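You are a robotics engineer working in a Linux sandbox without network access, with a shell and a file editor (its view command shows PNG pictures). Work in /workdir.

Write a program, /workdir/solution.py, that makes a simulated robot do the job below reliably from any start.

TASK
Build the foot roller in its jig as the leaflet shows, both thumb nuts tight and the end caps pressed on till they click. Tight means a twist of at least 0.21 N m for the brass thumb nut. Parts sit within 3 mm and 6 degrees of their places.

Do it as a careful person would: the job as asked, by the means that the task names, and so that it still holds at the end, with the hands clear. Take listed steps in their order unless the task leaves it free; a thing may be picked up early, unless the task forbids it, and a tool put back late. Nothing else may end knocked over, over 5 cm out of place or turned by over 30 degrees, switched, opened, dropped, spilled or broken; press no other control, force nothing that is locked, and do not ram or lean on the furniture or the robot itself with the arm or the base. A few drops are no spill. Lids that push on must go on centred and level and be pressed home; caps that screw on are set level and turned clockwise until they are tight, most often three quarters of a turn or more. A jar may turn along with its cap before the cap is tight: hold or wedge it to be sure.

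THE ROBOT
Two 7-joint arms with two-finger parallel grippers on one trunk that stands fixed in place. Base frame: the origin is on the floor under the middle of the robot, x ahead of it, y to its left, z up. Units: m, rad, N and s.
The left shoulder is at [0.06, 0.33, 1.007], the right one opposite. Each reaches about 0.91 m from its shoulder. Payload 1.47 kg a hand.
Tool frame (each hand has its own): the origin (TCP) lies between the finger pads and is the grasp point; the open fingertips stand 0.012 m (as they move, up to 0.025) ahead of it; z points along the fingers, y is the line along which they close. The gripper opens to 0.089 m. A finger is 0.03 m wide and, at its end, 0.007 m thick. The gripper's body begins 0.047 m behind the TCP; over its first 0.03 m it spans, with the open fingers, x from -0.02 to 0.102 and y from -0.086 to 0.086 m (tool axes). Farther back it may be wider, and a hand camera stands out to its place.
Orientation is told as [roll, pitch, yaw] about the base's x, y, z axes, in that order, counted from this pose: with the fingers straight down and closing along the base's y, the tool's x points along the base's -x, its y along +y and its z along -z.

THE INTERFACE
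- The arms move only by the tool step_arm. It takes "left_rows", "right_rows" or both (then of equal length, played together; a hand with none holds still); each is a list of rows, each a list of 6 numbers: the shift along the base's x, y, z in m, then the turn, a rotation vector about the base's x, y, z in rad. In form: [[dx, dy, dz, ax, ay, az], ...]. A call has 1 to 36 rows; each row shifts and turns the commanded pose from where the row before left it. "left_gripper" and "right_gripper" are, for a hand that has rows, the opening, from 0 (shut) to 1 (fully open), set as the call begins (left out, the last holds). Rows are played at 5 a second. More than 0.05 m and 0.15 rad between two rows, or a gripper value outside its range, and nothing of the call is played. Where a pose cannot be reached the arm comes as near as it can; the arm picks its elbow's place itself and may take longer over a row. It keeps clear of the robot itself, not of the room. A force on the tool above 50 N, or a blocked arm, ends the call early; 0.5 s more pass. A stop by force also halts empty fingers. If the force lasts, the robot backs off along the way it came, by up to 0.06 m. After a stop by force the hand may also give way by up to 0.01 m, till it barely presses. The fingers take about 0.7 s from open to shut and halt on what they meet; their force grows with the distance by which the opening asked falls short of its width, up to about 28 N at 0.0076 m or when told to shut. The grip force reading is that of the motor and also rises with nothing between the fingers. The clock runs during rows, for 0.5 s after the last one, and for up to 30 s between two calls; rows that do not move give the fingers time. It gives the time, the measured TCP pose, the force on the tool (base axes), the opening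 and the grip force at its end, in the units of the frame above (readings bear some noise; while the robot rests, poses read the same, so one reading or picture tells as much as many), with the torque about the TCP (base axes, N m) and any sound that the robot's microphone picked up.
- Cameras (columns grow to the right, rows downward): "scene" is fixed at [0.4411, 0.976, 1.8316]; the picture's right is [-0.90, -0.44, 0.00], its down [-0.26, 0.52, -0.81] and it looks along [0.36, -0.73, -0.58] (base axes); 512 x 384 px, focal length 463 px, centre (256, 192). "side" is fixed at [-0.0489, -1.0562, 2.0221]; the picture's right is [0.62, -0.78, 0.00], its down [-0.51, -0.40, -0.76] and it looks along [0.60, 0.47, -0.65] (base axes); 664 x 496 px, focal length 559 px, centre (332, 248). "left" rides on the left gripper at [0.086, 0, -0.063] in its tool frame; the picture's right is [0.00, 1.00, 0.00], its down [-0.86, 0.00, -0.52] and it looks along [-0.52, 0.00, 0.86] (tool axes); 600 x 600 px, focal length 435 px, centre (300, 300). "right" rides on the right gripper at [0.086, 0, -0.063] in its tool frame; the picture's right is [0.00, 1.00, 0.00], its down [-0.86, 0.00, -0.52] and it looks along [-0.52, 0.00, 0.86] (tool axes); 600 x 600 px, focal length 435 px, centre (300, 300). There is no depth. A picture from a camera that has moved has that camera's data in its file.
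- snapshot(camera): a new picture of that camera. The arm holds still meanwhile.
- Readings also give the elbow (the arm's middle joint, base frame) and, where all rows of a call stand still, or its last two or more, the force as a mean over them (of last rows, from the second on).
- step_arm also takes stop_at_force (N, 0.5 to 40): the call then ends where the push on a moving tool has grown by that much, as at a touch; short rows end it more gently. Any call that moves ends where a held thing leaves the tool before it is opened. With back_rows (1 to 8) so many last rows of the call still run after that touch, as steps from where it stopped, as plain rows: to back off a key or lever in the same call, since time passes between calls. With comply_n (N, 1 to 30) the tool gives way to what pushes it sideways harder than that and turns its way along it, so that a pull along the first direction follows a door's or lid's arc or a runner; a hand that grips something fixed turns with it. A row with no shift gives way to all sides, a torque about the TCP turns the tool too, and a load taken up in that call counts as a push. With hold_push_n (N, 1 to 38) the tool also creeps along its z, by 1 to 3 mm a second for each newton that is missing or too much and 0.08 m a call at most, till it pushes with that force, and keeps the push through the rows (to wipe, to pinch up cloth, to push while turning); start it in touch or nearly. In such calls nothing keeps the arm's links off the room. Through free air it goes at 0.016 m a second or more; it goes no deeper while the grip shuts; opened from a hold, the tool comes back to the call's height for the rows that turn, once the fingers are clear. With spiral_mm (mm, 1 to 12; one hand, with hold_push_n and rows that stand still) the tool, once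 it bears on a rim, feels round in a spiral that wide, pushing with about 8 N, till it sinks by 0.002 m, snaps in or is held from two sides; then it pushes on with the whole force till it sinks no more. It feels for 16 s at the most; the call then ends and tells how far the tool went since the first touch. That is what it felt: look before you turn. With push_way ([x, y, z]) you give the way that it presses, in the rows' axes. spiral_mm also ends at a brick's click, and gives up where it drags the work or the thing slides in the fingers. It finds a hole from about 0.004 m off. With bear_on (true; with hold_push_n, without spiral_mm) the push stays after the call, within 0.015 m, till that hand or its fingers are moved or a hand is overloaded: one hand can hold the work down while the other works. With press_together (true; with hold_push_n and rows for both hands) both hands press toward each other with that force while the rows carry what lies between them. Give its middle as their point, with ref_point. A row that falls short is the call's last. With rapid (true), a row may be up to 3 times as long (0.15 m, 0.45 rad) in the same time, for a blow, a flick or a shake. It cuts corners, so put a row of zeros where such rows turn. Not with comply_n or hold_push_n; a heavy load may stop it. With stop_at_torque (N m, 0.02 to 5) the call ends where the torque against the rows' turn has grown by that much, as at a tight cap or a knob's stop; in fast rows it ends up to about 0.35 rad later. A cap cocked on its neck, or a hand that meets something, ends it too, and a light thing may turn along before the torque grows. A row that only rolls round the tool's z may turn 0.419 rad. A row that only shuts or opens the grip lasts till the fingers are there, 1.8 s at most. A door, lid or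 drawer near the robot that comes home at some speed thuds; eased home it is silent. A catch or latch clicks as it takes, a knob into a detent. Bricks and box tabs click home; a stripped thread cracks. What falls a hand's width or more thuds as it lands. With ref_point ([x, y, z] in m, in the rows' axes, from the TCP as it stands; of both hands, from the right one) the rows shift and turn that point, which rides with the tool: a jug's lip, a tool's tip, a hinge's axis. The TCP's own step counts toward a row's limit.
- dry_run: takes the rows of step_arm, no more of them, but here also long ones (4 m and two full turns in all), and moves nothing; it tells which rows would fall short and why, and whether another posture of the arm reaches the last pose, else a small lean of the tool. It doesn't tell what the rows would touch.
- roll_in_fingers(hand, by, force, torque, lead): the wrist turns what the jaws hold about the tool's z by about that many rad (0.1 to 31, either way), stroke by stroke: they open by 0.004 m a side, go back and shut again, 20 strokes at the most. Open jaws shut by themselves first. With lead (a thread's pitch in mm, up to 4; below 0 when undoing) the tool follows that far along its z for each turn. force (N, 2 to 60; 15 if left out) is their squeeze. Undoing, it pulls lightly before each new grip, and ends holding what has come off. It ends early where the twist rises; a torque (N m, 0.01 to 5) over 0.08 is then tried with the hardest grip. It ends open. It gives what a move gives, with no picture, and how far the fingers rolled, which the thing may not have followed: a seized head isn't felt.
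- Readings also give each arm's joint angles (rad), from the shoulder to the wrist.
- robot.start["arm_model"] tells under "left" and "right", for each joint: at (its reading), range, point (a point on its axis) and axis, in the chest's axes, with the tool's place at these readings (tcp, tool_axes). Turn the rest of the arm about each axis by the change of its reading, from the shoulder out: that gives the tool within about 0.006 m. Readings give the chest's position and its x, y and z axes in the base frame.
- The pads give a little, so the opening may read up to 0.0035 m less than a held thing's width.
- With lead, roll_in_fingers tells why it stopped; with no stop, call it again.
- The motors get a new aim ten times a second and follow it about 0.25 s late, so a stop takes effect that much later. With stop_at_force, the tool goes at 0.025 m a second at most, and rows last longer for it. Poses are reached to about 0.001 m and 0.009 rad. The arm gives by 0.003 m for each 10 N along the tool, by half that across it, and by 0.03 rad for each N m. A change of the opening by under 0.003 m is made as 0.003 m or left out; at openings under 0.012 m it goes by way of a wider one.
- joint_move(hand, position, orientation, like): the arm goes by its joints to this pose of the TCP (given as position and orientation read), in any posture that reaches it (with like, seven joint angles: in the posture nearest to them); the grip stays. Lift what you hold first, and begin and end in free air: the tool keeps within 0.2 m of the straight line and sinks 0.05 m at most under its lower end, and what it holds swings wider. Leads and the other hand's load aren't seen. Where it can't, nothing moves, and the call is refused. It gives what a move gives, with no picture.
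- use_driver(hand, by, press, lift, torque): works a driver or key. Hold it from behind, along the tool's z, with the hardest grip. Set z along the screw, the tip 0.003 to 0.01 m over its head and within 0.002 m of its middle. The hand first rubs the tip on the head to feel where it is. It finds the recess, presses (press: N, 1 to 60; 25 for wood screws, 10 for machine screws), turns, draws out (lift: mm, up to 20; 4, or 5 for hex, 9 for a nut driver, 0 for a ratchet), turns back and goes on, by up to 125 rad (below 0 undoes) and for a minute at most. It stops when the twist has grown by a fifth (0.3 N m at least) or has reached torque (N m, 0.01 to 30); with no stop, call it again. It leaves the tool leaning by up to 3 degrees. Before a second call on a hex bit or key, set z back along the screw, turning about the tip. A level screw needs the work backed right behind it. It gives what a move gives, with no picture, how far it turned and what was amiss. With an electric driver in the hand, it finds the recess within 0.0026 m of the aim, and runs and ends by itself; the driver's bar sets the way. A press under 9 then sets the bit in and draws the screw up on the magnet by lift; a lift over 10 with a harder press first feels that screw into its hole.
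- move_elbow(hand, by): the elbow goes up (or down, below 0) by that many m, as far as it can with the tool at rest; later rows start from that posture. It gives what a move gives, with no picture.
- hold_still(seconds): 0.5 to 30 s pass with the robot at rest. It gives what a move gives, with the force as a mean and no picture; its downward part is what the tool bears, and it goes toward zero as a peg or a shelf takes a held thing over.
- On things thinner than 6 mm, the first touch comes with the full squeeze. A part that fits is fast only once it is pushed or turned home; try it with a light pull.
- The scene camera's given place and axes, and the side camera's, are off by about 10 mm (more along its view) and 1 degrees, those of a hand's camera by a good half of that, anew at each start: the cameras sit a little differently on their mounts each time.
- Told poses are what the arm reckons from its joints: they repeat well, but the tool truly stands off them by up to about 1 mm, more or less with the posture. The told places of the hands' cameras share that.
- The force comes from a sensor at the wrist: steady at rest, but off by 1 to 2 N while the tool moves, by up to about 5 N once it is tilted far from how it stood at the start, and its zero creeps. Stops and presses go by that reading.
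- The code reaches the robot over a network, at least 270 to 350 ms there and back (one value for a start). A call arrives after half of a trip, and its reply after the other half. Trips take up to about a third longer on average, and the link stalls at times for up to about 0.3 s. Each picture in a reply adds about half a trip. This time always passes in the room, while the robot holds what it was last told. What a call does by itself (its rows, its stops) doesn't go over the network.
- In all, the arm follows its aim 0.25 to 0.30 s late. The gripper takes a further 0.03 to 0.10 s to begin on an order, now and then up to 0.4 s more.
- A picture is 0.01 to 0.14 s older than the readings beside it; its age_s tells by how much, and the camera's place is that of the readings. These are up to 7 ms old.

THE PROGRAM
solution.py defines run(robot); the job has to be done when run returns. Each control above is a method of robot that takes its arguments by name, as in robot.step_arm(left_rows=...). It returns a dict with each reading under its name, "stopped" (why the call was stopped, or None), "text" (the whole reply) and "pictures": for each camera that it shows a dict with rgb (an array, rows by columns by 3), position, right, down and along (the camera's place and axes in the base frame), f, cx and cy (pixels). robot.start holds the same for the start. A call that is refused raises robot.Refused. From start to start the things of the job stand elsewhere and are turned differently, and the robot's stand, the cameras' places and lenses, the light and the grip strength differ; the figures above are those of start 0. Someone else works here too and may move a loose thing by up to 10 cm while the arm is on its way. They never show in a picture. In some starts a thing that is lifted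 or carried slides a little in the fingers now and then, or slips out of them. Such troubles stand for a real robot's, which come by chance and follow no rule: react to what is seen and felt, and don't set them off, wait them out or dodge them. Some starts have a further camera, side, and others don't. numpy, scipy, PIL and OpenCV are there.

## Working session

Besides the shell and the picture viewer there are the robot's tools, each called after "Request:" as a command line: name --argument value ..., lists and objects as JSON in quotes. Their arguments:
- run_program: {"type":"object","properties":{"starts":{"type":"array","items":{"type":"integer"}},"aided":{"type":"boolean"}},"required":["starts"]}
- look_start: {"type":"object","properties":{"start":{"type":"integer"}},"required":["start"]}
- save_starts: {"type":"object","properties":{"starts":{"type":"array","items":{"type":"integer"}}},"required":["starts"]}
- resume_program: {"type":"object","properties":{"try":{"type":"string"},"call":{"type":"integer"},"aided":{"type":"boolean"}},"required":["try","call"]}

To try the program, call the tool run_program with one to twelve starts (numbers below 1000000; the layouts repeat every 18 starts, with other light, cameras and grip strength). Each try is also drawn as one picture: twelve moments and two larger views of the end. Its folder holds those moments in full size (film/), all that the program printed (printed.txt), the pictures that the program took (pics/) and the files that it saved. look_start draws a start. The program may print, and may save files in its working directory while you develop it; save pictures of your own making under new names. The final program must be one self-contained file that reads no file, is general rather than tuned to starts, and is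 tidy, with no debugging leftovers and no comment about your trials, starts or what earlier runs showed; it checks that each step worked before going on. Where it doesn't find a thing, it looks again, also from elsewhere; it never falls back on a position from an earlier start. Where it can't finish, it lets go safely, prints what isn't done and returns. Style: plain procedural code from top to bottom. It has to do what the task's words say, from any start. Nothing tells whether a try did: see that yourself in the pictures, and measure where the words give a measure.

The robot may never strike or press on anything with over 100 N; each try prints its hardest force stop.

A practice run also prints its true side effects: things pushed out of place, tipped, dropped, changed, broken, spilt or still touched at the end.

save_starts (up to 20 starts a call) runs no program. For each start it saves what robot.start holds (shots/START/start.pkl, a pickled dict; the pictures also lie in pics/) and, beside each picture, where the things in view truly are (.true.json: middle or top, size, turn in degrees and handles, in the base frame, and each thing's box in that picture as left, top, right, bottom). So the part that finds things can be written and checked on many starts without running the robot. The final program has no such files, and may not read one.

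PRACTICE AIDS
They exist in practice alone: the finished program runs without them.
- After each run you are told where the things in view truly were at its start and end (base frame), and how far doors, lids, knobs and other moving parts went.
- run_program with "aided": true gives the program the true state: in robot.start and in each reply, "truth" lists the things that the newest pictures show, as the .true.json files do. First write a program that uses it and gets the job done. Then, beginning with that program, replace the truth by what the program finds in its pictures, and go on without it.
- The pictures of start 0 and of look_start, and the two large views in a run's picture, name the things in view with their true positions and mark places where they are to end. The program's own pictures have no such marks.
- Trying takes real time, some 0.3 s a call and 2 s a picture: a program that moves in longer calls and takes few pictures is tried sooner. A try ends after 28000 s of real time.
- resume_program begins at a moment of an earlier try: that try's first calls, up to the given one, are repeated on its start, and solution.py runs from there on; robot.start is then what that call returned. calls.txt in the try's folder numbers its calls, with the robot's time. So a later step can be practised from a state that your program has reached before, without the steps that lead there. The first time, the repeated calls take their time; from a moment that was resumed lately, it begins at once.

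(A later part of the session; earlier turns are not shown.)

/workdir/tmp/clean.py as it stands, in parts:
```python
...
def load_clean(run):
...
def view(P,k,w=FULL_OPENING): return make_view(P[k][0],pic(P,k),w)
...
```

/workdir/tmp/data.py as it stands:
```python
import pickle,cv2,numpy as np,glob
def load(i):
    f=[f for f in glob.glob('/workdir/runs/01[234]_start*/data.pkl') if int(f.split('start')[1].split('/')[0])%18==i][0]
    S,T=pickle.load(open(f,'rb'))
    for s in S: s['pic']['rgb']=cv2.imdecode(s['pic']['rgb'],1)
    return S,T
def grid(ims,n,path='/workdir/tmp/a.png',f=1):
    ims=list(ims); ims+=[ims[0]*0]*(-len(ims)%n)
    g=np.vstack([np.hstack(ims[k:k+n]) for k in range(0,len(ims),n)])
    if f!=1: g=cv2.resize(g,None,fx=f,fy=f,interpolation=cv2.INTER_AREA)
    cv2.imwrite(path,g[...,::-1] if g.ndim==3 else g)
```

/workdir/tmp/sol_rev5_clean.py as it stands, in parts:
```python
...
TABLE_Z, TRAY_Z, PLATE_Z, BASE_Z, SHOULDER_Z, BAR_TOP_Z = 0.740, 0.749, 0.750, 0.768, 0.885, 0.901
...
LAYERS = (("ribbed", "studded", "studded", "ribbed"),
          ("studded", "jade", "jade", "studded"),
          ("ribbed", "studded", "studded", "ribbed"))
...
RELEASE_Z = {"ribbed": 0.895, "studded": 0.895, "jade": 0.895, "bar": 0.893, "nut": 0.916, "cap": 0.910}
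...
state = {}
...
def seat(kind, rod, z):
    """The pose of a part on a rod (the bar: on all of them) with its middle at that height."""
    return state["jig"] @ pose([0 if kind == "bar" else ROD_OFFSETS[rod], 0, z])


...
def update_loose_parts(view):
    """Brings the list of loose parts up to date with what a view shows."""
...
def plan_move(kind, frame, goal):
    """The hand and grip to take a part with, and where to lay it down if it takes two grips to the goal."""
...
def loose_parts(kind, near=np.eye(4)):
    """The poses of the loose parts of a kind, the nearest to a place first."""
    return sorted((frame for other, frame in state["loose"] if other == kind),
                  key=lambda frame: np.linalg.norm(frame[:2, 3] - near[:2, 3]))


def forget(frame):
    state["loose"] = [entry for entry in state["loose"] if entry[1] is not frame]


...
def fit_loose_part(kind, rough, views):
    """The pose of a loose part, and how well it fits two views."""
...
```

```bash
cd /workdir && cat src/d_see.py; cat tmp/rec.py
```

```text
def hand_boxes(opening):
    """One half (y >= 0) of the hand as boxes in the tool frame: low corners, high corners."""
    pad, tip = opening / 2, fingertip_z(opening)
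    boxes = np.array([[(-0.0150, pad, tip - 0.038), (0.0160, pad + 0.007, tip)],
                      [(-0.0085, pad, tip - 0.040), (0.0085, pad + 0.014, tip - 0.018)],
                      [(-0.0130, pad - 0.006, -0.047), (0.0130, pad + 0.034, tip - 0.036)],
                      [(-0.0200, 0, -0.080), (0.0400, 0.080, -0.047)],
                      [(0, 0, -0.120), (0.1100, 0.050, -0.047)],
                      [(-0.0450, 0, -0.300), (0.0450, 0.050, -0.075)]])
    return boxes[:, 0], boxes[:, 1]


def corners(low, high):
    """The eight corners of each box."""
    return np.where(np.indices((2, 2, 2)).reshape(3, -1).T, high[:, None], low[:, None])


def make_view(hand, picture, opening):
    """A picture with its true camera pose and each pixel's material (-1 where a finger hides it)."""
    mount, lookup = state[hand]["mount"], state[hand]["lookup"]
    told = pose(picture["position"], np.c_[picture["right"], picture["down"], picture["along"]])
    smooth = cv2.GaussianBlur(picture["rgb"], (0, 0), 0.8)
    material = lookup[tuple(np.moveaxis(smooth // 4, 2, 0))].astype(np.int8)
    for box in corners(*hand_boxes(opening))[:3]:
        for side in (1, -1):
            pixels = project(mount, picture["f"], box * [1, side, 1])
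            cv2.fillConvexPoly(material, cv2.convexHull(np.round(pixels).astype(np.int32)), -1)
    contrast = np.sqrt(sum((slope ** 2).sum(2) for slope in np.gradient(smooth.astype(np.float32), axis=(0, 1))))
    return {"camera": told @ np.linalg.inv(pose(CAMERA_AT, CAMERA_AXES)) @ mount, "focal": picture["f"],
            "material": material, "contrast": contrast, "light": np.log(smooth.mean(2) + 20)}


def made_of(material, *names):
    return np.isin(material, [MATERIALS.index(name) for name in names]).astype(np.uint8)


def disc(radius):
    return cv2.getStructuringElement(cv2.MORPH_ELLIPSE, (2 * radius + 1, 2 * radius + 1))


# ---------------------------------------------------------------- finding things on the table

def plan_view(view, z):
    """The view's materials laid out on a level plane, a millimetre to a cell (-1 where unseen)."""
    camera, focal = view["camera"], view["focal"]
    cell_to_ray = np.c_[[0, 0.001, 0], [0.001, 0, 0], np.r_[MAP_CORNER, z] - camera[:3, 3]]
    lens = np.array([[focal, 0, 299.5], [0, focal, 299.5], [0, 0, 1]])
    return cv2.warpPerspective(view["material"].astype(np.int16), lens @ camera[:3, :3].T @ cell_to_ray,
                               MAP_SHAPE[::-1], flags=cv2.INTER_NEAREST | cv2.WARP_INVERSE_MAP, borderValue=-1)


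def patches(mask, least=1, most=np.inf):
    """The places (x, y) of the cells of each connected patch of a map."""
    _, labels, boxes, _ = cv2.connectedComponentsWithStats(mask.astype(np.uint8))
    return [MAP_CORNER + 0.001 * (np.argwhere(labels[top:top + rows, left:left + columns] == k) + [top, left])
            for k, (left, top, columns, rows, area) in enumerate(boxes) if k and least <= area <= most]


def cell(places):
    """Index of the map cells at these places."""
    index = np.round((np.asarray(places)[..., :2] - MAP_CORNER) * 1000).astype(int)
    return tuple(np.moveaxis(np.clip(index, 0, np.array(MAP_SHAPE) - 1), -1, 0))


def fill(grid, places, value):
    """Sets the cells of a map within the hull of these places."""
    cv2.fillConvexPoly(grid, cv2.convexHull(np.stack(cell(places)[::-1], 1).astype(np.int32)), value)


def middle_and_extent(places):
    """A patch's middle, length, width and the heading of its length."""
    middle, (length, width), degrees = cv2.minAreaRect(places.astype(np.float32))
    return np.array(middle), max(length, width), min(length, width), np.radians(degrees + 90 * (width > length))


def find_jig(view):
    """Rough pose of the wooden base on the dark plate, or None."""
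    plan = plan_view(view, BASE_Z)
    wood = cv2.morphologyEx(made_of(plan, "ribbed"), cv2.MORPH_OPEN, disc(2))
    for places in patches(cv2.morphologyEx(wood, cv2.MORPH_CLOSE, disc(6)), 6000):
        middle, length, width, heading = middle_and_extent(places)
        jig = pose(np.r_[middle, 0], turn(UP * (heading % np.pi)))
        border = [[x, y, 0] for x in np.linspace(-0.1, 0.1, 21) for y in (-0.042, 0.042)]
        if 0.19 < length < 0.26 and width < 0.08 and made_of(plan, "black")[cell(apply(jig, border))].mean() > 0.4:
            return jig
    return None


def extend_maps(view):
    """Notes what the view shows of the table, the trays and the leaflet that stands behind the jig."""
    plan = plan_view(view, TRAY_Z)
    green = patches(cv2.erode(made_of(plan, "table"), disc(5)), 8000)
    if green:
        fill(state["table"], np.vstack(green + patches(state["table"])), 1)
    for places in patches(cv2.morphologyEx(made_of(plan, "white"), cv2.MORPH_OPEN, disc(2)), 800):
        if state["table"][cell(places)].any() and places[:, 0].max() > state["jig"][0, 3] + 0.17:
            fill(state["leaflet"], places, 1)
        elif state["table"][cell(places)].mean() > 0.5:
            fill(state["tray"], places, 1)


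def jig_solids():
    """Corner points of the jig's plate, its blocks, the base, the rods and each part that is built in."""
    halves = np.array([[0.131, 0.052], [0.12, 0.04], [0.109, 0.027]])
    boxes = corners(np.c_[-halves, np.full(3, TABLE_Z)], np.c_[halves, [PLATE_Z, BASE_Z, BASE_Z]])
    rods = [np.vstack([ring(radius, BASE_Z), ring(radius, top)]) + [x, 0, 0]
            for x, tip in zip(ROD_OFFSETS, TIP_Z) for radius, top in ((0.0045, SHOULDER_Z), (0.003, tip))]
    built = [apply(seat(*entry), outer_points(entry[0])) for entry in state["built"]]
    return [apply(state["jig"], points) for points in list(boxes) + rods] + built


def seat(kind, rod, z):
    """The pose of a part on a rod (the bar: on all of them) with its middle at that height."""
    return state["jig"] @ pose([0 if kind == "bar" else ROD_OFFSETS[rod], 0, z])


def masked(view, solids):
    """The view with the material -2 wherever these solids show."""
    material = view["material"].copy()
    for points in solids:
        pixels = np.clip(pixels_of(view, points), -9999, 9999)
        cv2.fillConvexPoly(material, cv2.convexHull(pixels.astype(np.int32)), -2)
    return dict(view, material=material)


def distance_inside(mask):
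    return cv2.distanceTransform(mask.astype(np.uint8), cv2.DIST_L2, 5) / 1000


def find_parts(view):
    """Loose parts in a view as (kind, rough pose). A black cap cannot be told from the jig's plate."""
    wanted = state["table"] & ~cv2.dilate(state["leaflet"], disc(5))
    found = []
    for kind, (radius, half_height) in SIZE.items():
        plan = plan_view(masked(view, jig_solids()[0 if kind == "cap" else 2:]), TRAY_Z + 1.15 * half_height)
        margin = distance_inside(plan != -1 if kind in ROLLERS else plan >= 0)
        mask = cv2.morphologyEx(made_of(plan, *MADE_OF[kind]), cv2.MORPH_OPEN, disc(1))
        mask = cv2.morphologyEx(mask, cv2.MORPH_CLOSE, disc(8 if kind == "bar" else 3))
        for hole in patches(1 - mask, most=300):
            mask[cell(hole)] = 1
        depth, ground = distance_inside(mask), made_of(plan, "table", "white")
        least, most = HALF_WIDTH_SEEN[kind]
        for core in patches(depth > 0.75 * least, 4, 9000):
            middle, length, _, heading = middle_and_extent(core)
            if ((0.16 < length < 0.22 if kind == "bar" else length < 2.2 * radius)
                    and least < depth[cell(core)].max() < most and wanted[cell(middle)]
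                    and margin[cell(core)].min() > 0.75 * least + 0.004
                    and ground[cell(middle + ring(1.5 * radius, 0)[:, :2])].mean() > 0.3
                    and all(np.linalg.norm(middle - other[:2, 3]) > 0.02 for _, other in found)):
                found.append((kind, pose(np.r_[middle, TRAY_Z + half_height], turn(UP * heading))))
    return found


def update_loose_parts(view):
    """Brings the list of loose parts up to date with what a view shows."""
    found = find_parts(view)
    margin = distance_inside(plan_view(masked(view, jig_solids()), TRAY_Z + 0.01) >= 0)
    for kind, frame in state["loose"]:
        hidden = margin[cell(apply(frame, outer_points(kind)))].min() < 0.022
        if hidden and all(np.linalg.norm(frame[:2, 3] - other[:2, 3]) > 0.022 for _, other in found):
            found.append((kind, frame))
    state["loose"] = found
from dev import *
import glob
def load_rec(run):
    state['reading']={'chest position':[0,0,1.0067]}
    R,st=pickle.load(open(f'/workdir/runs/{run}/rec.pkl','rb')); state.update(st)
    import re
    for h,l in zip(('right','left'),[l for l in open(f'/workdir/runs/{run}/log.txt') if ' calibrate ' in l][:2]):
        state[h]['lookup']=material_lookup(np.array(re.findall(r'\[([^]]*)\]',l)[1].split(),float))
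    P={r[1]:r for r in R if r[0]=='pic'}
    return R,P,run
def shot(D,n):
    r=D[1][n]; p=dict(r[3])
    p['rgb']=cv2.imdecode(p['rgb'],1) if p.get('rgb') is not None else cv2.imread(f'/workdir/runs/{D[2]}/p{n:03d}.png')
    return dict(pic=p,view=make_view(r[2],p,r[4]),hand=r[2],tool=r[5],jig=r[6],built=r[7],loose=r[8],width=r[4],truth=r[9])
def runs(*pre): return [p.split('/')[-2] for q in pre for p in sorted(glob.glob(f'/workdir/runs/{q}_*/rec.pkl'))]
COL=np.array([(0,160,0),(255,255,255),(0,0,0),(255,200,120),(120,60,0),(0,255,200),(255,255,0),(90,90,255)],np.uint8)
def crop(s,kind,frames,size=160,mat=True,half=None):
    v=s['view']; c=project(v['camera'],v['focal'],frames[0][:3,3]); h=half or int(2.2*max(SIZE[kind][0],.11 if kind=='bar' else 0)*435/np.linalg.norm(v['camera'][:3,3]-frames[0][:3,3]))//(2 if kind=='bar' else 1)
    k=size/(2*h); M=np.array([[k,0,-k*(c[0]-h)],[0,k,-k*(c[1]-h)]]); out=[]
    for im in [s['pic']['rgb']]+([COL[v['material']]] if mat else []):
        o=cv2.warpAffine(im,M,(size,size))
        for F,col in zip(frames,[(255,0,0),(0,0,255),(255,0,255)]):
            px=project(v['camera'],v['focal'],apply(F,outer_points(kind)))@M[:,:2].T+M[:,2]
            if im is not s['pic']['rgb'] or not mat: cv2.polylines(o,[(cv2.convexHull(px.astype(np.float32))*16).astype(np.int32)],True,col,1,cv2.LINE_AA,4)
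        out.append(o)
    return np.vstack(out)
def sheet(ims,n,name='a'):
    ims=ims+[np.zeros_like(ims[0])]*(-len(ims)%n)
    cv2.imwrite(f'/workdir/tmp/{name}.png',np.vstack([np.hstack(ims[i:i+n]) for i in range(0,len(ims),n)])[...,::-1])
def true_near(s,kind,p):
    T=[t for t in s['truth'] or [] if {'nut':'nut','cap':'cap','bar':'bar'}.get(kind,kind) in t['name']]
    t=min(T,key=lambda t:np.linalg.norm(t['centre']-p),default=None)
    return t if t is not None and np.linalg.norm(t['centre']-p)<.03 else None
```

```bash
cd /workdir/tmp && cat > t31.py <<'E'
from clean import *
P=load_clean('021_start118'); n=len(P)
J=state['jig'].copy()
for level,layer in enumerate(LAYERS):
    for rod,kind in enumerate(layer):
        if level*4+rod<7: state['built'].append((kind,rod,BASE_Z+(2*level+1)*.019))
print([(k,F[:2,3]) for k,F in state['loose']])
state['loose']=[e for e in state['loose'] if e[0] in('studded','bar','nut','cap')]
for k in range(n-8,n,2):
    V=[view(P,k),view(P,k+1)]
    for v in V: update_loose_parts(v)
    goal=seat('studded',3,RELEASE_Z['studded'])
    for F in loose_parts('studded',goal):
        G,s=fit_loose_part('studded',F,V)
        p=plan_move('studded',F,goal)
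        e=[x for x in state['loose']]; forget(F); state['loose'].append(('studded',G))
        p2=plan_move('studded',G,goal); state['loose']=e
        print(k,F[:3,3],G[:3,3],G[:3,2],round(s,2),p and p[0],p2 and p2[0])
E
timeout 550 python t31.py
```

```text
right [  7.924  -4.055 -11.702] [128. 142. 119.] 0.92
left [-1.074 -0.872 -1.027] [143. 160. 137.] 0.8
True [ 0.678 -0.    -0.003]
[('ribbed', array([0.594, 0.2  ])), ('ribbed', array([0.67 , 0.192])), ('studded', array([ 0.628, -0.199])), ('nut', array([ 0.558, -0.27 ])), ('nut', array([ 0.558, -0.199])), ('studded', array([0.601, 0.27 ])), ('studded', array([0.682, 0.333])), ('jade', array([0.616, 0.352])), ('jade', array([0.744, 0.251])), ('ribbed', array([0.614, 0.412])), ('ribbed', array([0.703, 0.414])), ('bar', array([ 0.708, -0.303])), ('studded', array([ 0.614, -0.395])), ('studded', array([ 0.625, -0.325])), ('cap', array([ 0.559, -0.405])), ('cap', array([ 0.56 , -0.336]))]Traceback (most recent call last):
  File "/workdir/tmp/t31.py", line 13, in <module>
    for F in loose_parts('studded',goal):
             ^^^^^^^^^^^
NameError: name 'loose_parts' is not defined
```

```bash
cd /workdir && cat src/b_cam.py src/c_col.py src/g_arm.py
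```

```text
# ---------------------------------------------------------------- hand cameras

def project(camera, focal, points):
    seen = (points - camera[:3, 3]) @ camera[:3, :3]
    return seen[..., :2] / np.maximum(seen[..., 2:], 1e-3) * focal + 299.5


def pixels_of(view, points):
    return project(view["camera"], view["focal"], points)


def sample(image, pixels):
    return map_coordinates(image, [pixels[..., 1], pixels[..., 0]], order=1, mode="nearest")


def steps_along(image, pixels, normals, reach):
    """Offsets along each normal, and how steeply the image rises there."""
    offsets = np.arange(-reach - 3, reach + 3.1, 0.5)
    profiles = sample(image, pixels[:, None] + offsets[:, None] * normals[:, None])
    return offsets[6:-6], 2 * gaussian_filter1d(profiles, 2, axis=1, order=1)[:, 6:-6]


def peaks(offsets, scores):
    """Where each row of scores is highest, to a fraction of a step, and how high."""
    best = np.clip(scores.argmax(1), 1, len(offsets) - 2)
    before, top, after = (scores[np.arange(len(scores)), best + k] for k in (-1, 0, 1))
    fraction = np.clip(0.5 * (before - after) / np.minimum(before - 2 * top + after, -1e-9), -1, 1)
    return offsets[best] + 0.5 * fraction, top


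def finger_outline():
    """Points on the outline of the open fingers, and a step along it from each (tool frame)."""
    lines = [((0.0157, 0.0035, -0.0027), (0.0157, 0.0065, -0.0027), 8),
             ((0.0157, 0.0068, -0.004), (0.0157, 0.0068, -0.015), 16),
             ((0.0074, 0.0140, -0.023), (0.0074, 0.0140, -0.034), 16),
             ((-0.011, 0, -0.0015), (0.011, 0, -0.0015), 24),
             ((-0.0147, 0, -0.030), (-0.0147, 0, -0.007), 24)]
    points = np.vstack([np.linspace(a, b, n) for a, b, n in lines])
    points += [0, FULL_OPENING / 2, fingertip_z(FULL_OPENING)]
    steps = np.vstack([np.tile(unit(np.subtract(b, a)), (n, 1)) for a, b, n in lines]) * 1e-4
    return np.vstack([points, points * [1, -1, 1]]), np.vstack([steps, steps * [-1, 1, -1]])


def calibrate(pictures):
    """From pictures of the table past the open fingers: the camera's true mount and the table's colour."""
    colours = np.vstack([p["rgb"][::4, ::4].reshape(-1, 3) for p in pictures]).astype(float)
    greenness = (2 * colours[:, 1] - colours[:, 0] - colours[:, 2]) / (colours.sum(1) + 150)
    low, high = np.percentile(greenness, [60, 92])
    table = np.median(colours[(greenness >= low) & (greenness <= high)], axis=0)

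    grey = np.percentile([p["rgb"].mean(2) for p in pictures], 65, axis=0) / table.mean()
    grey, focal = np.minimum(grey, 0.8), pictures[0]["f"]
    points, steps = finger_outline()

    def mount(error):
        return pose(CAMERA_AT + CAMERA_AXES @ error[:3], CAMERA_AXES @ turn(error[3:6]))

    def outline(error):
        pixels = project(mount(error), focal, points)
        along = unit(project(mount(error), focal, points + steps) - pixels)
        return pixels, along[:, ::-1] * [1, -1]

    def contrast(error):
        pixels, normals = outline(error)
        return np.mean(sample(grey, pixels + 5 * normals) - sample(grey, pixels - 5 * normals))

    lateral = np.arange(-0.012, 0.0121, 0.0015)
    error = max((np.array([x, y, z, 0, 0, 0, 0.3]) for x in lateral for y in lateral
                 for z in np.arange(-0.024, 0.025, 0.004)), key=contrast)
    for reach in (10, 6, 3, 2, 2):
        pixels, normals = outline(error)
        offsets, strength = peaks(*steps_along(grey, pixels, normals, reach))
        edges = pixels + offsets[:, None] * normals
        good = (strength > 0.03) & (pixels.min(1) > 6) & (pixels.max(1) < 593)

        def misfit(trial):
            apart = ((project(mount(trial), focal, points) - edges) * normals).sum(1) + trial[6]
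            return np.r_[apart[good], trial[3:6] / 0.004, trial[6] / 0.5]

        error = least_squares(misfit, error, loss="soft_l1", f_scale=reach / 10, x_scale="jac").x
    return mount(error), table, np.mean(np.abs(misfit(error)) < 0.7) * good.mean()


# Shades of each material, dark to bright, as multiples of the table's colour.
PALETTE = {
    "table": [(0.45, 0.47, 0.45), (1.0, 1.0, 1.0), (1.16, 1.16, 1.17)],
    "white": [(0.85, 0.72, 0.78), (1.17, 0.99, 1.08), (1.93, 1.6, 1.8)],
    "black": [(0.03, 0.03, 0.03), (0.17, 0.14, 0.18), (0.43, 0.38, 0.45), (0.72, 0.62, 0.72)],
    "ribbed": [(0.8, 0.53, 0.34), (1.26, 0.88, 0.73), (1.51, 1.1, 0.96), (1.96, 1.44, 1.31), (2.0, 1.55, 1.52),
               (1.22, 0.93, 0.89)],
    "studded": [(0.22, 0.12, 0.03), (0.4, 0.21, 0.08), (0.54, 0.32, 0.22), (0.73, 0.48, 0.45), (1.08, 0.76, 0.74)],
    "jade": [(0.08, 0.26, 0.13), (0.4, 0.68, 0.51), (0.71, 1.03, 0.86), (1.1, 1.38, 1.26)],
    "brass": [(0.61, 0.4, 0.06), (0.77, 0.51, 0.12), (1.07, 0.73, 0.31), (1.47, 1.04, 0.66), (2.1, 1.43, 0.85)],
}
MATERIALS = list(PALETTE)


def material_lookup(table):
    """For each colour, in steps of four grey levels, the material that it is nearest to."""
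    def tone(rgb):
        logs = np.log(rgb + 15)
        return np.c_[logs[:, 0] - logs[:, 1], logs[:, 2] - logs[:, 1], 0.25 * logs[:, 1]]

    lines = [np.vstack([np.linspace(a, b, 30) for a, b in zip(line, line[1:])]) for line in PALETTE.values()]
    labels = np.repeat(np.arange(len(lines), dtype=np.uint8), [len(line) for line in lines])
    shades = np.minimum(np.vstack(lines) * table, 255)
    distinct = (labels == MATERIALS.index("white")) | (shades.min(1) < 215)
    colours = np.indices((64, 64, 64)).reshape(3, -1).T * 4 + 1.5
    return labels[distinct][cKDTree(tone(shades[distinct])).query(tone(colours))[1]].reshape(64, 64, 64)


# ---------------------------------------------------------------- moving the arms

def read(hand, name):
    return np.array(state["reading"][f"{hand}_{name}"])


def tool(hand):
    """The hand's measured pose, in agreement with the told place of its camera."""
    axes = Rotation.from_euler("xyz", read(hand, "orientation")).as_matrix() @ TOOL_DOWN
    return pose(read(hand, "position") + state[hand]["offset"], axes)


def aim(hand):
    """The hand's commanded pose."""
    return state[hand]["aim"]


def note(hand, reply, target):
    """Keeps the readings of a move and where the hand is aimed now. Returns whether the move ended early."""
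    state["reading"].update(reply)
    state["clicks"] += "heard: snap" in reply["text"]
    state[hand]["aim"] = tool(hand) if reply["stopped"] or "out of reach" in reply["text"] else target
    return bool(reply["stopped"])


def take_picture(hand):
    picture = state["robot"].snapshot(camera=hand)["pictures"][hand]
    correction = picture["position"] - apply(tool(hand), CAMERA_AT)
    state[hand].update(offset=state[hand]["offset"] + correction, aim=shifted(aim(hand), correction))
    return picture


def look(hand):
    return make_view(hand, take_picture(hand), read(hand, "width"))


def rows_along(path):
    return [[*(end[:3, 3] - start[:3, 3]).tolist(), *rotation_between(start, end).tolist()]
            for start, end in zip(path, path[1:])]


def follow(hand, path, **options):
    """Moves through poses that lie close together. Returns whether it was stopped."""
    for first in range(0, len(path), 36):
        part = path[first:first + 36]
        if note(hand, state["robot"].step_arm(**{f"{hand}_rows": rows_along([aim(hand)] + part)}, **options), part[-1]):
            return True
    return False


def line(start, end, stride=0.025):
    """Poses that lead from one to another in even steps."""
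    shift, rotation = end[:3, 3] - start[:3, 3], rotation_between(start, end)
    count = int(max(np.linalg.norm(shift) / stride, np.linalg.norm(rotation) / 0.12)) + 1
    return [pose(start[:3, 3] + share * shift, turn(share * rotation) @ start[:3, :3])
            for share in np.arange(1, count + 1) / count]


def lines(start, stations, stride=0.025):
    return [frame for one, other in zip([start] + stations, stations) for frame in line(one, other, stride)]


def glide(hand, *stations):
    """Moves in straight lines through some poses and comes to rest. Returns whether it got to the last."""
    follow(hand, lines(aim(hand), [*stations, stations[-1]]))
    return is_at(hand, stations[-1])


def lower(hand, z, stride, force):
    """Goes straight down to a height or till it meets something."""
    start = aim(hand)
    if follow(hand, line(start, at_height(start, z), stride), stop_at_force=force):
        state[hand]["aim"] = at_height(start, tool(hand)[2, 3])


def set_opening(hand, width):
    follow(hand, [aim(hand)], **{f"{hand}_gripper": width / FULL_OPENING})


def holds(hand, kind):
    return abs(read(hand, "width") - 2 * SIZE[kind][0]) < 0.004


def is_at(hand, target, within=0.005):
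    return (np.linalg.norm(tool(hand)[:3, 3] - target[:3, 3]) < within
            and np.linalg.norm(rotation_between(tool(hand), target)) < 10 * within)


def raised(frame, z):
    """A pose of the hand, lifted if need be so that its lowest point is at that height."""
    half = corners(*hand_boxes(0.04)).reshape(-1, 3)
    return shifted(frame, UP * max(z - apply(frame, np.vstack([half, half * [1, -1, 1]]))[:, 2].min(), 0))


def within_reach(hand, frame):
    """A pose, drawn toward the shoulder if it is too far out."""
    inward = unit((shoulder(hand) - frame[:3, 3]) * [1, 1, 0])
    for _ in range(100):
        if stretch(hand, frame) <= LONGEST_STRETCH:
            break
        frame = shifted(frame, 0.003 * inward)
    return frame


def go_upright(hand, target):
    """Moves up or down, as straight as the reach allows."""
    if not is_at(hand, target):
        follow(hand, [within_reach(hand, frame) for frame in line(aim(hand), target) + [target]])


def move_by_joints(hand, target):
    """Swings the arm to a pose, into its easiest posture there. Returns whether it got there."""
    side = SIDE[hand]
    posture = [float(-side * bearing(hand, target[:3, 3])), 0.3, 0, 1.3, 0, 0.8, float(side * wrist_spin(hand, target))]
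    position = (target[:3, 3] - state[hand]["offset"]).tolist()
    orientation = Rotation.from_matrix(target[:3, :3] @ TOOL_DOWN).as_euler("xyz").tolist()
    try:
        reply = state["robot"].joint_move(hand=hand, position=position, orientation=orientation, like=posture)
    except state["robot"].Refused:
        return False
    note(hand, reply, target)
    return is_at(hand, target)


def is_in_reach(hand, stations):
    """Whether the arm, from its present posture, can follow straight lines through these poses."""
    rows = rows_along([aim(hand)] + stations)
    return len(rows) <= 36 and "every row is in reach" in state["robot"].dry_run(**{f"{hand}_rows": rows})["text"]


def fly(hand, target):
    """Takes a hand over all that is on the table to a pose. Returns whether it got there."""
    go_upright(hand, raised(aim(hand), CLEAR_Z))
    above = within_reach(hand, raised(target, CLEAR_Z))
    high_up = pose([0.6, 0.33 * SIDE[hand], 1.15], lean(0, 0.9))
    if (move_by_joints(hand, above) or is_in_reach(hand, [above]) and glide(hand, above)
            or move_by_joints(hand, high_up) and move_by_joints(hand, above)):
        go_upright(hand, target)
    arrived = is_at(hand, within_reach(hand, target))
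    if not arrived:
        state[hand]["failed"].append(target)
    return arrived


def park(hand):
    """Takes a hand out to its side, unless it is there and clear of the table."""
    x, y, z = tool(hand)[:3, 3]
    if x > 0.46 or SIDE[hand] * y < 0.48 or z < 1.05:
        fly(hand, pose([0.42, 0.56 * SIDE[hand], 1.1], lean(0, CAMERA_PITCH)))


def travel(hand, target):
    """Like fly, with the other hand out of the way."""
    park("left" if hand == "right" else "right")
    return fly(hand, target)


def carry(hand, kind, target, onward):
    """Takes the held part to a pose, no higher than the things on the way demand. Returns success.

    Where the arm could not follow that way and go on through the onward poses, it goes by its joints.
    """
    start = aim(hand)
    route = np.array([start] + line(start, at_height(target, start[2, 3]), 0.02))
    part = np.vstack([outer_points(kind) * [share, 1, 1] for share in np.linspace(0, 1, 7)])
    points = np.vstack([hand_points(kind, 0), apply(state["held"], part)])
    levels = maximum_filter1d(start[2, 3] + 0.02 - headroom(points, route, height_maps()[1]), 7)
    levels[-1] = max(levels[-1], target[2, 3])
    levels = np.minimum(np.maximum.accumulate(levels), np.maximum.accumulate(levels[::-1])[::-1])
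    stations = [within_reach(hand, frame) for frame in [*map(at_height, route, levels), target]]
    if route[:, 2, 2].max() < -0.6 and is_in_reach(hand, stations[:-2:2] + stations[-2:] + onward):
        glide(hand, *stations)
    return holds(hand, kind) and (is_at(hand, stations[-1]) or travel(hand, target)) and holds(hand, kind)
```

```bash
cd /workdir/tmp && cat dev.py build.sh; cat ../src/z_dev.py
```

```text
import sys,time,glob; sys.path.insert(0,'/workdir/tmp')
from data import *
exec(''.join(open(f).read() for f in sorted(glob.glob('/workdir/src/[a-f]_*.py'))))
np.set_printoptions(precision=3,suppress=True,linewidth=200)
cal=pickle.load(open('/workdir/tmp/cal.pkl','rb'))
def kind_of(n): return next((k for k in SIZE if k in n),None) if 'board' not in n else None
def setup(i):
    S,T=load(i)
    for h in SIDE: state[h]=dict(mount=cal[i,h][0],lookup=material_lookup(cal[i,h][1]),failed=[])
    state.update(tray=np.zeros(MAP_SHAPE,np.uint8),built=[],loose=[],reading={'chest position':[0,0,1.0067]})
    state['table']=np.zeros(MAP_SHAPE,np.uint8); state['leaflet']=np.zeros(MAP_SHAPE,np.uint8)
    for s in S: s['view']=make_view(s['hand'],s['pic'],s['width'])
    return S,T
def draw(s,kind,P,txt='',N=200):
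    v=s['view']; c=P[:3,3]; u=project(v['camera'],435,c); r=(SIZE[kind][0]*1.9 if kind!='bar' else .12)*435/np.linalg.norm(v['camera'][:3,3]-c)
    k=2*r/N; im=cv2.warpAffine(s['pic']['rgb'],np.array([[k,0,u[0]-r],[0,k,u[1]-r]]),(N,N),flags=cv2.WARP_INVERSE_MAP|cv2.INTER_CUBIC)
    for f in (outline_points,hole_points):
        for q in (project(v['camera'],435,apply(P,f(kind,P,v)[0]))-u+r)/k: cv2.circle(im,(int(round(q[0])),int(round(q[1]))),0,(255,0,0),-1)
    cv2.putText(im,txt,(2,12),0,.45,(255,0,255),1); return im
def true_of(s):
    return min([t for t in s['truth'] if t['name']==s['tag'][1]] or [None],key=lambda t:t and np.linalg.norm(np.subtract(t['centre'],s['tag'][2])))
#!/bin/bash
cd /workdir; cat src/[a-h]_*.py > solution.py; [ "$1" = dev ] && cat src/z_dev.py >> solution.py; python -m py_compile solution.py && rm -rf __pycache__ && wc -l solution.py


# ================================================================ dev logging
import time as _time, pickle as _pickle, traceback as _tb
np.set_printoptions(precision=4, suppress=True, linewidth=250)
_LOG = open("log.txt", "w", buffering=1)
_D = {"depth": 0, "truth": None, "npic": 0, "rec": []}
def _f(x):
    if isinstance(x, np.ndarray) and x.shape == (4, 4):
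        return "P(%.4f %.4f %.4f|z %.2f %.2f %.2f|x %.2f %.2f %.2f)" % (*x[:3, 3], *x[:3, 2], *x[:3, 0])
    if isinstance(x, dict): return "{v%s}" % x.get("n", "")
    if isinstance(x, (list, tuple)): return "(" + ",".join(_f(y) for y in x[:4]) + ")"
    if isinstance(x, np.ndarray): return str(x) if x.size < 8 else "arr"
    if isinstance(x, float): return "%.4g" % x
    return str(x)
def _log(*a): print("%6.1f" % state["reading"]["time_s"], "  " * _D["depth"] + " ".join(map(str, a)), file=_LOG)
def _wrap(name, enter=True):
    f = globals()[name]
    def g(*a, **k):
        if enter: _log(">", name, *map(_f, a))
        _D["depth"] += 1; t = _time.process_time()
        try: r = f(*a, **k)
        finally: _D["depth"] -= 1
        _log("<", name, *([] if enter else map(_f, a[:2])), "=", _f(r), *([_f(state["jig"]), "%.4f" % np.arctan2(state["jig"][1, 0], state["jig"][0, 0])] if name == "measure_rods" else []), *([] if enter else ["cpu %.1f" % (_time.process_time() - t)]))
        return r
    globals()[name] = g
for _n in "first_survey examine is_in_place pick_up lay_down inspect feel_down put_on bring build_in tighten final_twist press_cap".split(): _wrap(_n)
for _n in "measure_rods plan_move fit_loose_part fly carry".split(): _wrap(_n, False)
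_cal0 = calibrate
def calibrate(p):
    r = _cal0(p); _log("calibrate", (r[0][:3, 3] - CAMERA_AT) * 1000, r[1], r[2]); return r
_m0 = measure
def measure(kind, guess, views, spread, axes=np.eye(3), reach=0.009):
    r = _m0(kind, guess, views, spread, axes, reach)
    d = (r[0][:3, 3] - guess[:3, 3]) @ axes * 1000
    if len(views) == 1: _log("measure", kind, "v%s" % views[0]["n"], "d", d.round(2), "rot", (rotation_between(guess, r[0]) @ axes).round(3), "score %.2f" % r[1], _f(r[0]))
    _D["rec"].append(("measure", kind, guess, [v["n"] for v in views], spread, axes, reach, r)); return r
_mr0 = measure_rods
def measure_rods(view, rods, within):
    j = state["jig"]; r = _mr0(view, rods, within); _D["rec"].append(("rods", view["n"], list(rods), within, j, state["jig"], r)); return r
_tp0 = take_picture
def take_picture(hand):
    p = _tp0(hand); p["n"] = _D["npic"]; _D["npic"] += 1
    cv2.imwrite("p%03d.png" % p["n"], p["rgb"])
    _D["rec"].append(("pic", p["n"], hand, dict(p, rgb=None), float(read(hand, "width")), tool(hand), state.get("jig"), list(state["built"]), list(state["loose"]), _D["truth"]))
    if _D["truth"] and 0.01 < read(hand, "width") and read(hand, "gripper_force") > 10:
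        t = min(_D["truth"], key=lambda t: np.linalg.norm(t["centre"] - tool(hand)[:3, 3]))
        _log("TRUE", t["name"], t["centre"], "tilt", t["tilt"], "in tool", apply(np.linalg.inv(tool(hand)), np.array(t["centre"])))
    return p
class _Robot:
    def __init__(s, r): s.r = r
    def __getattr__(s, n):
        f = getattr(s.r, n)
        if n in ("start", "Refused"): return f
        def g(**a):
            try: r = f(**a)
            except Exception as e:
                _log("!! REFUSED", n, e); raise
            if n == "snapshot": _D["truth"] = r.get("truth")
            if n == "dry_run" and "every row" not in r["text"]: _log("!! dry_run", r["text"][:300].replace("\n", " / "))
            _D["call"] = (n, a); _D["ncall"] = _D.get("ncall", 0) + 1
            return r
        return g
_s0 = search
def search(kind, wanted):
    n = len(loose_parts(kind)); r = _s0(kind, wanted)
    if n < wanted: _log("< search", kind, wanted, "=", r, [_f(f)[:22] for f in loose_parts(kind)], "TRUE", [(t["name"][:4], t["centre"], t["tilt"]) for t in _D["truth"] or [] if kind in t["name"]])
    return r
_mv0 = make_view
def make_view(hand, picture, opening):
    return dict(_mv0(hand, picture, opening), n=picture["n"])
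_n0 = note
def note(h, reply, target):
    r = _n0(h, reply, target); name, a = _D["call"]; s = state["reading"]
    KN = ('mean force', 'position', 'orientation', 'force', 'wrist_torque', 'width', 'gripper_force', 'joint angles', 'elbow')
    extra = [l for l in s['text'].split('\n') if not l.startswith(tuple(x + '_' + b + ':' for x in ('left', 'right') for b in KN) + ('chest', 'head pan', 'time_s', 'left joints', 'right joints', 'stopped'))]
    _log(". #%d %s" % (_D["ncall"], h[0]), name[:5], len(a.get(h + "_rows", [])), "g%.4f" % (a[h + "_gripper"] * .089) if h + "_gripper" in a else "", "%.4f %.4f %.4f" % tuple(tool(h)[:3, 3]), "e(%.1f %.1f %.1f)" % tuple(1000 * (tool(h) - target)[:3, 3]), "F", s[h + "_force"], "Tz", s[h + "_wrist_torque"][2], "w", s[h + "_width"], s[h + "_gripper_force"],
         *([np.round(s[h + "_joint angles"], 1)] if name == "joint_move" or len(a.get(h + "_rows", [])) > 14 else []), "STOP " + reply["stopped"].split(";")[0][8:].replace("the force on the tool changed by as much as was asked", "force") if r else "", *["|| " + e for e in extra if e])
    return r
_run0 = run
def run(robot):
    try: _run0(_Robot(robot))
    except Exception: print(_tb.format_exc()[-900:])
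    print("t=%.0f pics=%d" % (state["reading"]["time_s"], _D["npic"]))
    _pickle.dump((_D["rec"], {k: v for k, v in state.items() if k in ("left", "right", "table", "tray", "leaflet")}), open("rec.pkl", "wb"))
```

```bash
cd /workdir/tmp && sed -i 's/\[a-f\]_/[a-h]_/' dev.py && timeout 550 python t31.py
```

```text
right [  7.924  -4.055 -11.702] [128. 142. 119.] 0.92
left [-1.074 -0.872 -1.027] [143. 160. 137.] 0.8
True [ 0.678 -0.    -0.003]
[('ribbed', array([0.594, 0.2  ])), ('ribbed', array([0.67 , 0.192])), ('studded', array([ 0.628, -0.199])), ('nut', array([ 0.558, -0.27 ])), ('nut', array([ 0.558, -0.199])), ('studded', array([0.601, 0.27 ])), ('studded', array([0.682, 0.333])), ('jade', array([0.616, 0.352])), ('jade', array([0.744, 0.251])), ('ribbed', array([0.614, 0.412])), ('ribbed', array([0.703, 0.414])), ('bar', array([ 0.708, -0.303])), ('studded', array([ 0.614, -0.395])), ('studded', array([ 0.625, -0.325])), ('cap', array([ 0.559, -0.405])), ('cap', array([ 0.56 , -0.336]))]
104 [ 0.628 -0.27   0.768] [ 0.628 -0.269  0.759] [-0. -0.  1.] 0.75 right None
104 [ 0.623 -0.332  0.768] [ 0.625 -0.329  0.759] [-0. -0.  1.] 0.75 right None
104 [ 0.613 -0.402  0.768] [ 0.614 -0.401  0.759] [-0. -0.  1.] 0.79 right None
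104 [0.601 0.27  0.768] [0.601 0.27  0.768] [0. 0. 1.] 0.0 left left
104 [0.682 0.333 0.768] [0.682 0.333 0.768] [0. 0. 1.] 0.0 left left
106 [ 0.627 -0.271  0.768] [ 0.628 -0.27   0.759] [-0. -0.  1.] 0.8 right None
106 [ 0.625 -0.329  0.768] [ 0.625 -0.329  0.759] [-0.  0.  1.] 0.79 right None
106 [ 0.614 -0.4    0.768] [ 0.614 -0.401  0.759] [-0.  0.  1.] 0.74 right None
106 [0.601 0.27  0.768] [0.601 0.27  0.768] [0. 0. 1.] 0.0 left left
106 [0.682 0.333 0.768] [0.682 0.333 0.768] [0. 0. 1.] 0.0 left left
108 [ 0.627 -0.272  0.768] [ 0.628 -0.27   0.759] [-0. -0.  1.] 0.85 right None
108 [ 0.626 -0.329  0.768] [ 0.626 -0.329  0.759] [-0. -0.  1.] 0.81 right None
108 [ 0.615 -0.401  0.768] [ 0.614 -0.401  0.759] [-0.  0.  1.] 0.74 right None
108 [0.601 0.27  0.768] [0.601 0.27  0.768] [0. 0. 1.] 0.0 left left
108 [0.682 0.333 0.768] [0.682 0.333 0.768] [0. 0. 1.] 0.0 left left
110 [ 0.627 -0.271  0.768] [ 0.628 -0.27   0.759] [-0. -0.  1.] 0.78 right None
110 [ 0.625 -0.329  0.768] [ 0.625 -0.329  0.759] [-0.  0.  1.] 0.77 right None
110 [ 0.614 -0.4    0.768] [ 0.614 -0.401  0.759] [-0.  0.  1.] 0.77 right None
110 [0.601 0.27  0.768] [0.601 0.27  0.768] [0. 0. 1.] 0.0 left left
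110 [0.682 0.333 0.768] [0.682 0.333 0.768] [0. 0. 1.] 0.0 left left
```

```bash
cd /workdir && ls runs/021_start118 | head -20; ls runs/021_start118/pics | head -12; cat runs/021_start118/pics/$(ls runs/021_start118/pics | grep json | sed -n 6p); cat runs/021_start117/printed.txt | head; ls runs/021_start117
```

```text
calls.txt
film
film.png
pics
printed.txt
solution.py
000_left.json
000_left.png
000_right.json
000_right.png
000_scene.json
000_scene.png
000_side.json
000_side.png
005_right.json
005_right.png
008_right.json
008_right.png
{"position": [0.612, -0.3505, 1.1777], "right": [-0.0028, -1.0, 0.0005], "down": [-1.0, 0.0028, -0.0003], "along": [0.0003, -0.0005, -1.0], "f": 435.0, "cx": 300.0, "cy": 300.0, "age_s": 0.05}Stopped because the studded roller cannot be put on. Not done: third layer of rollers, side bar, left thumb nut, right thumb nut, left end cap, right end cap.
calls.txt
film
film.png
pics
printed.txt
solution.py
```

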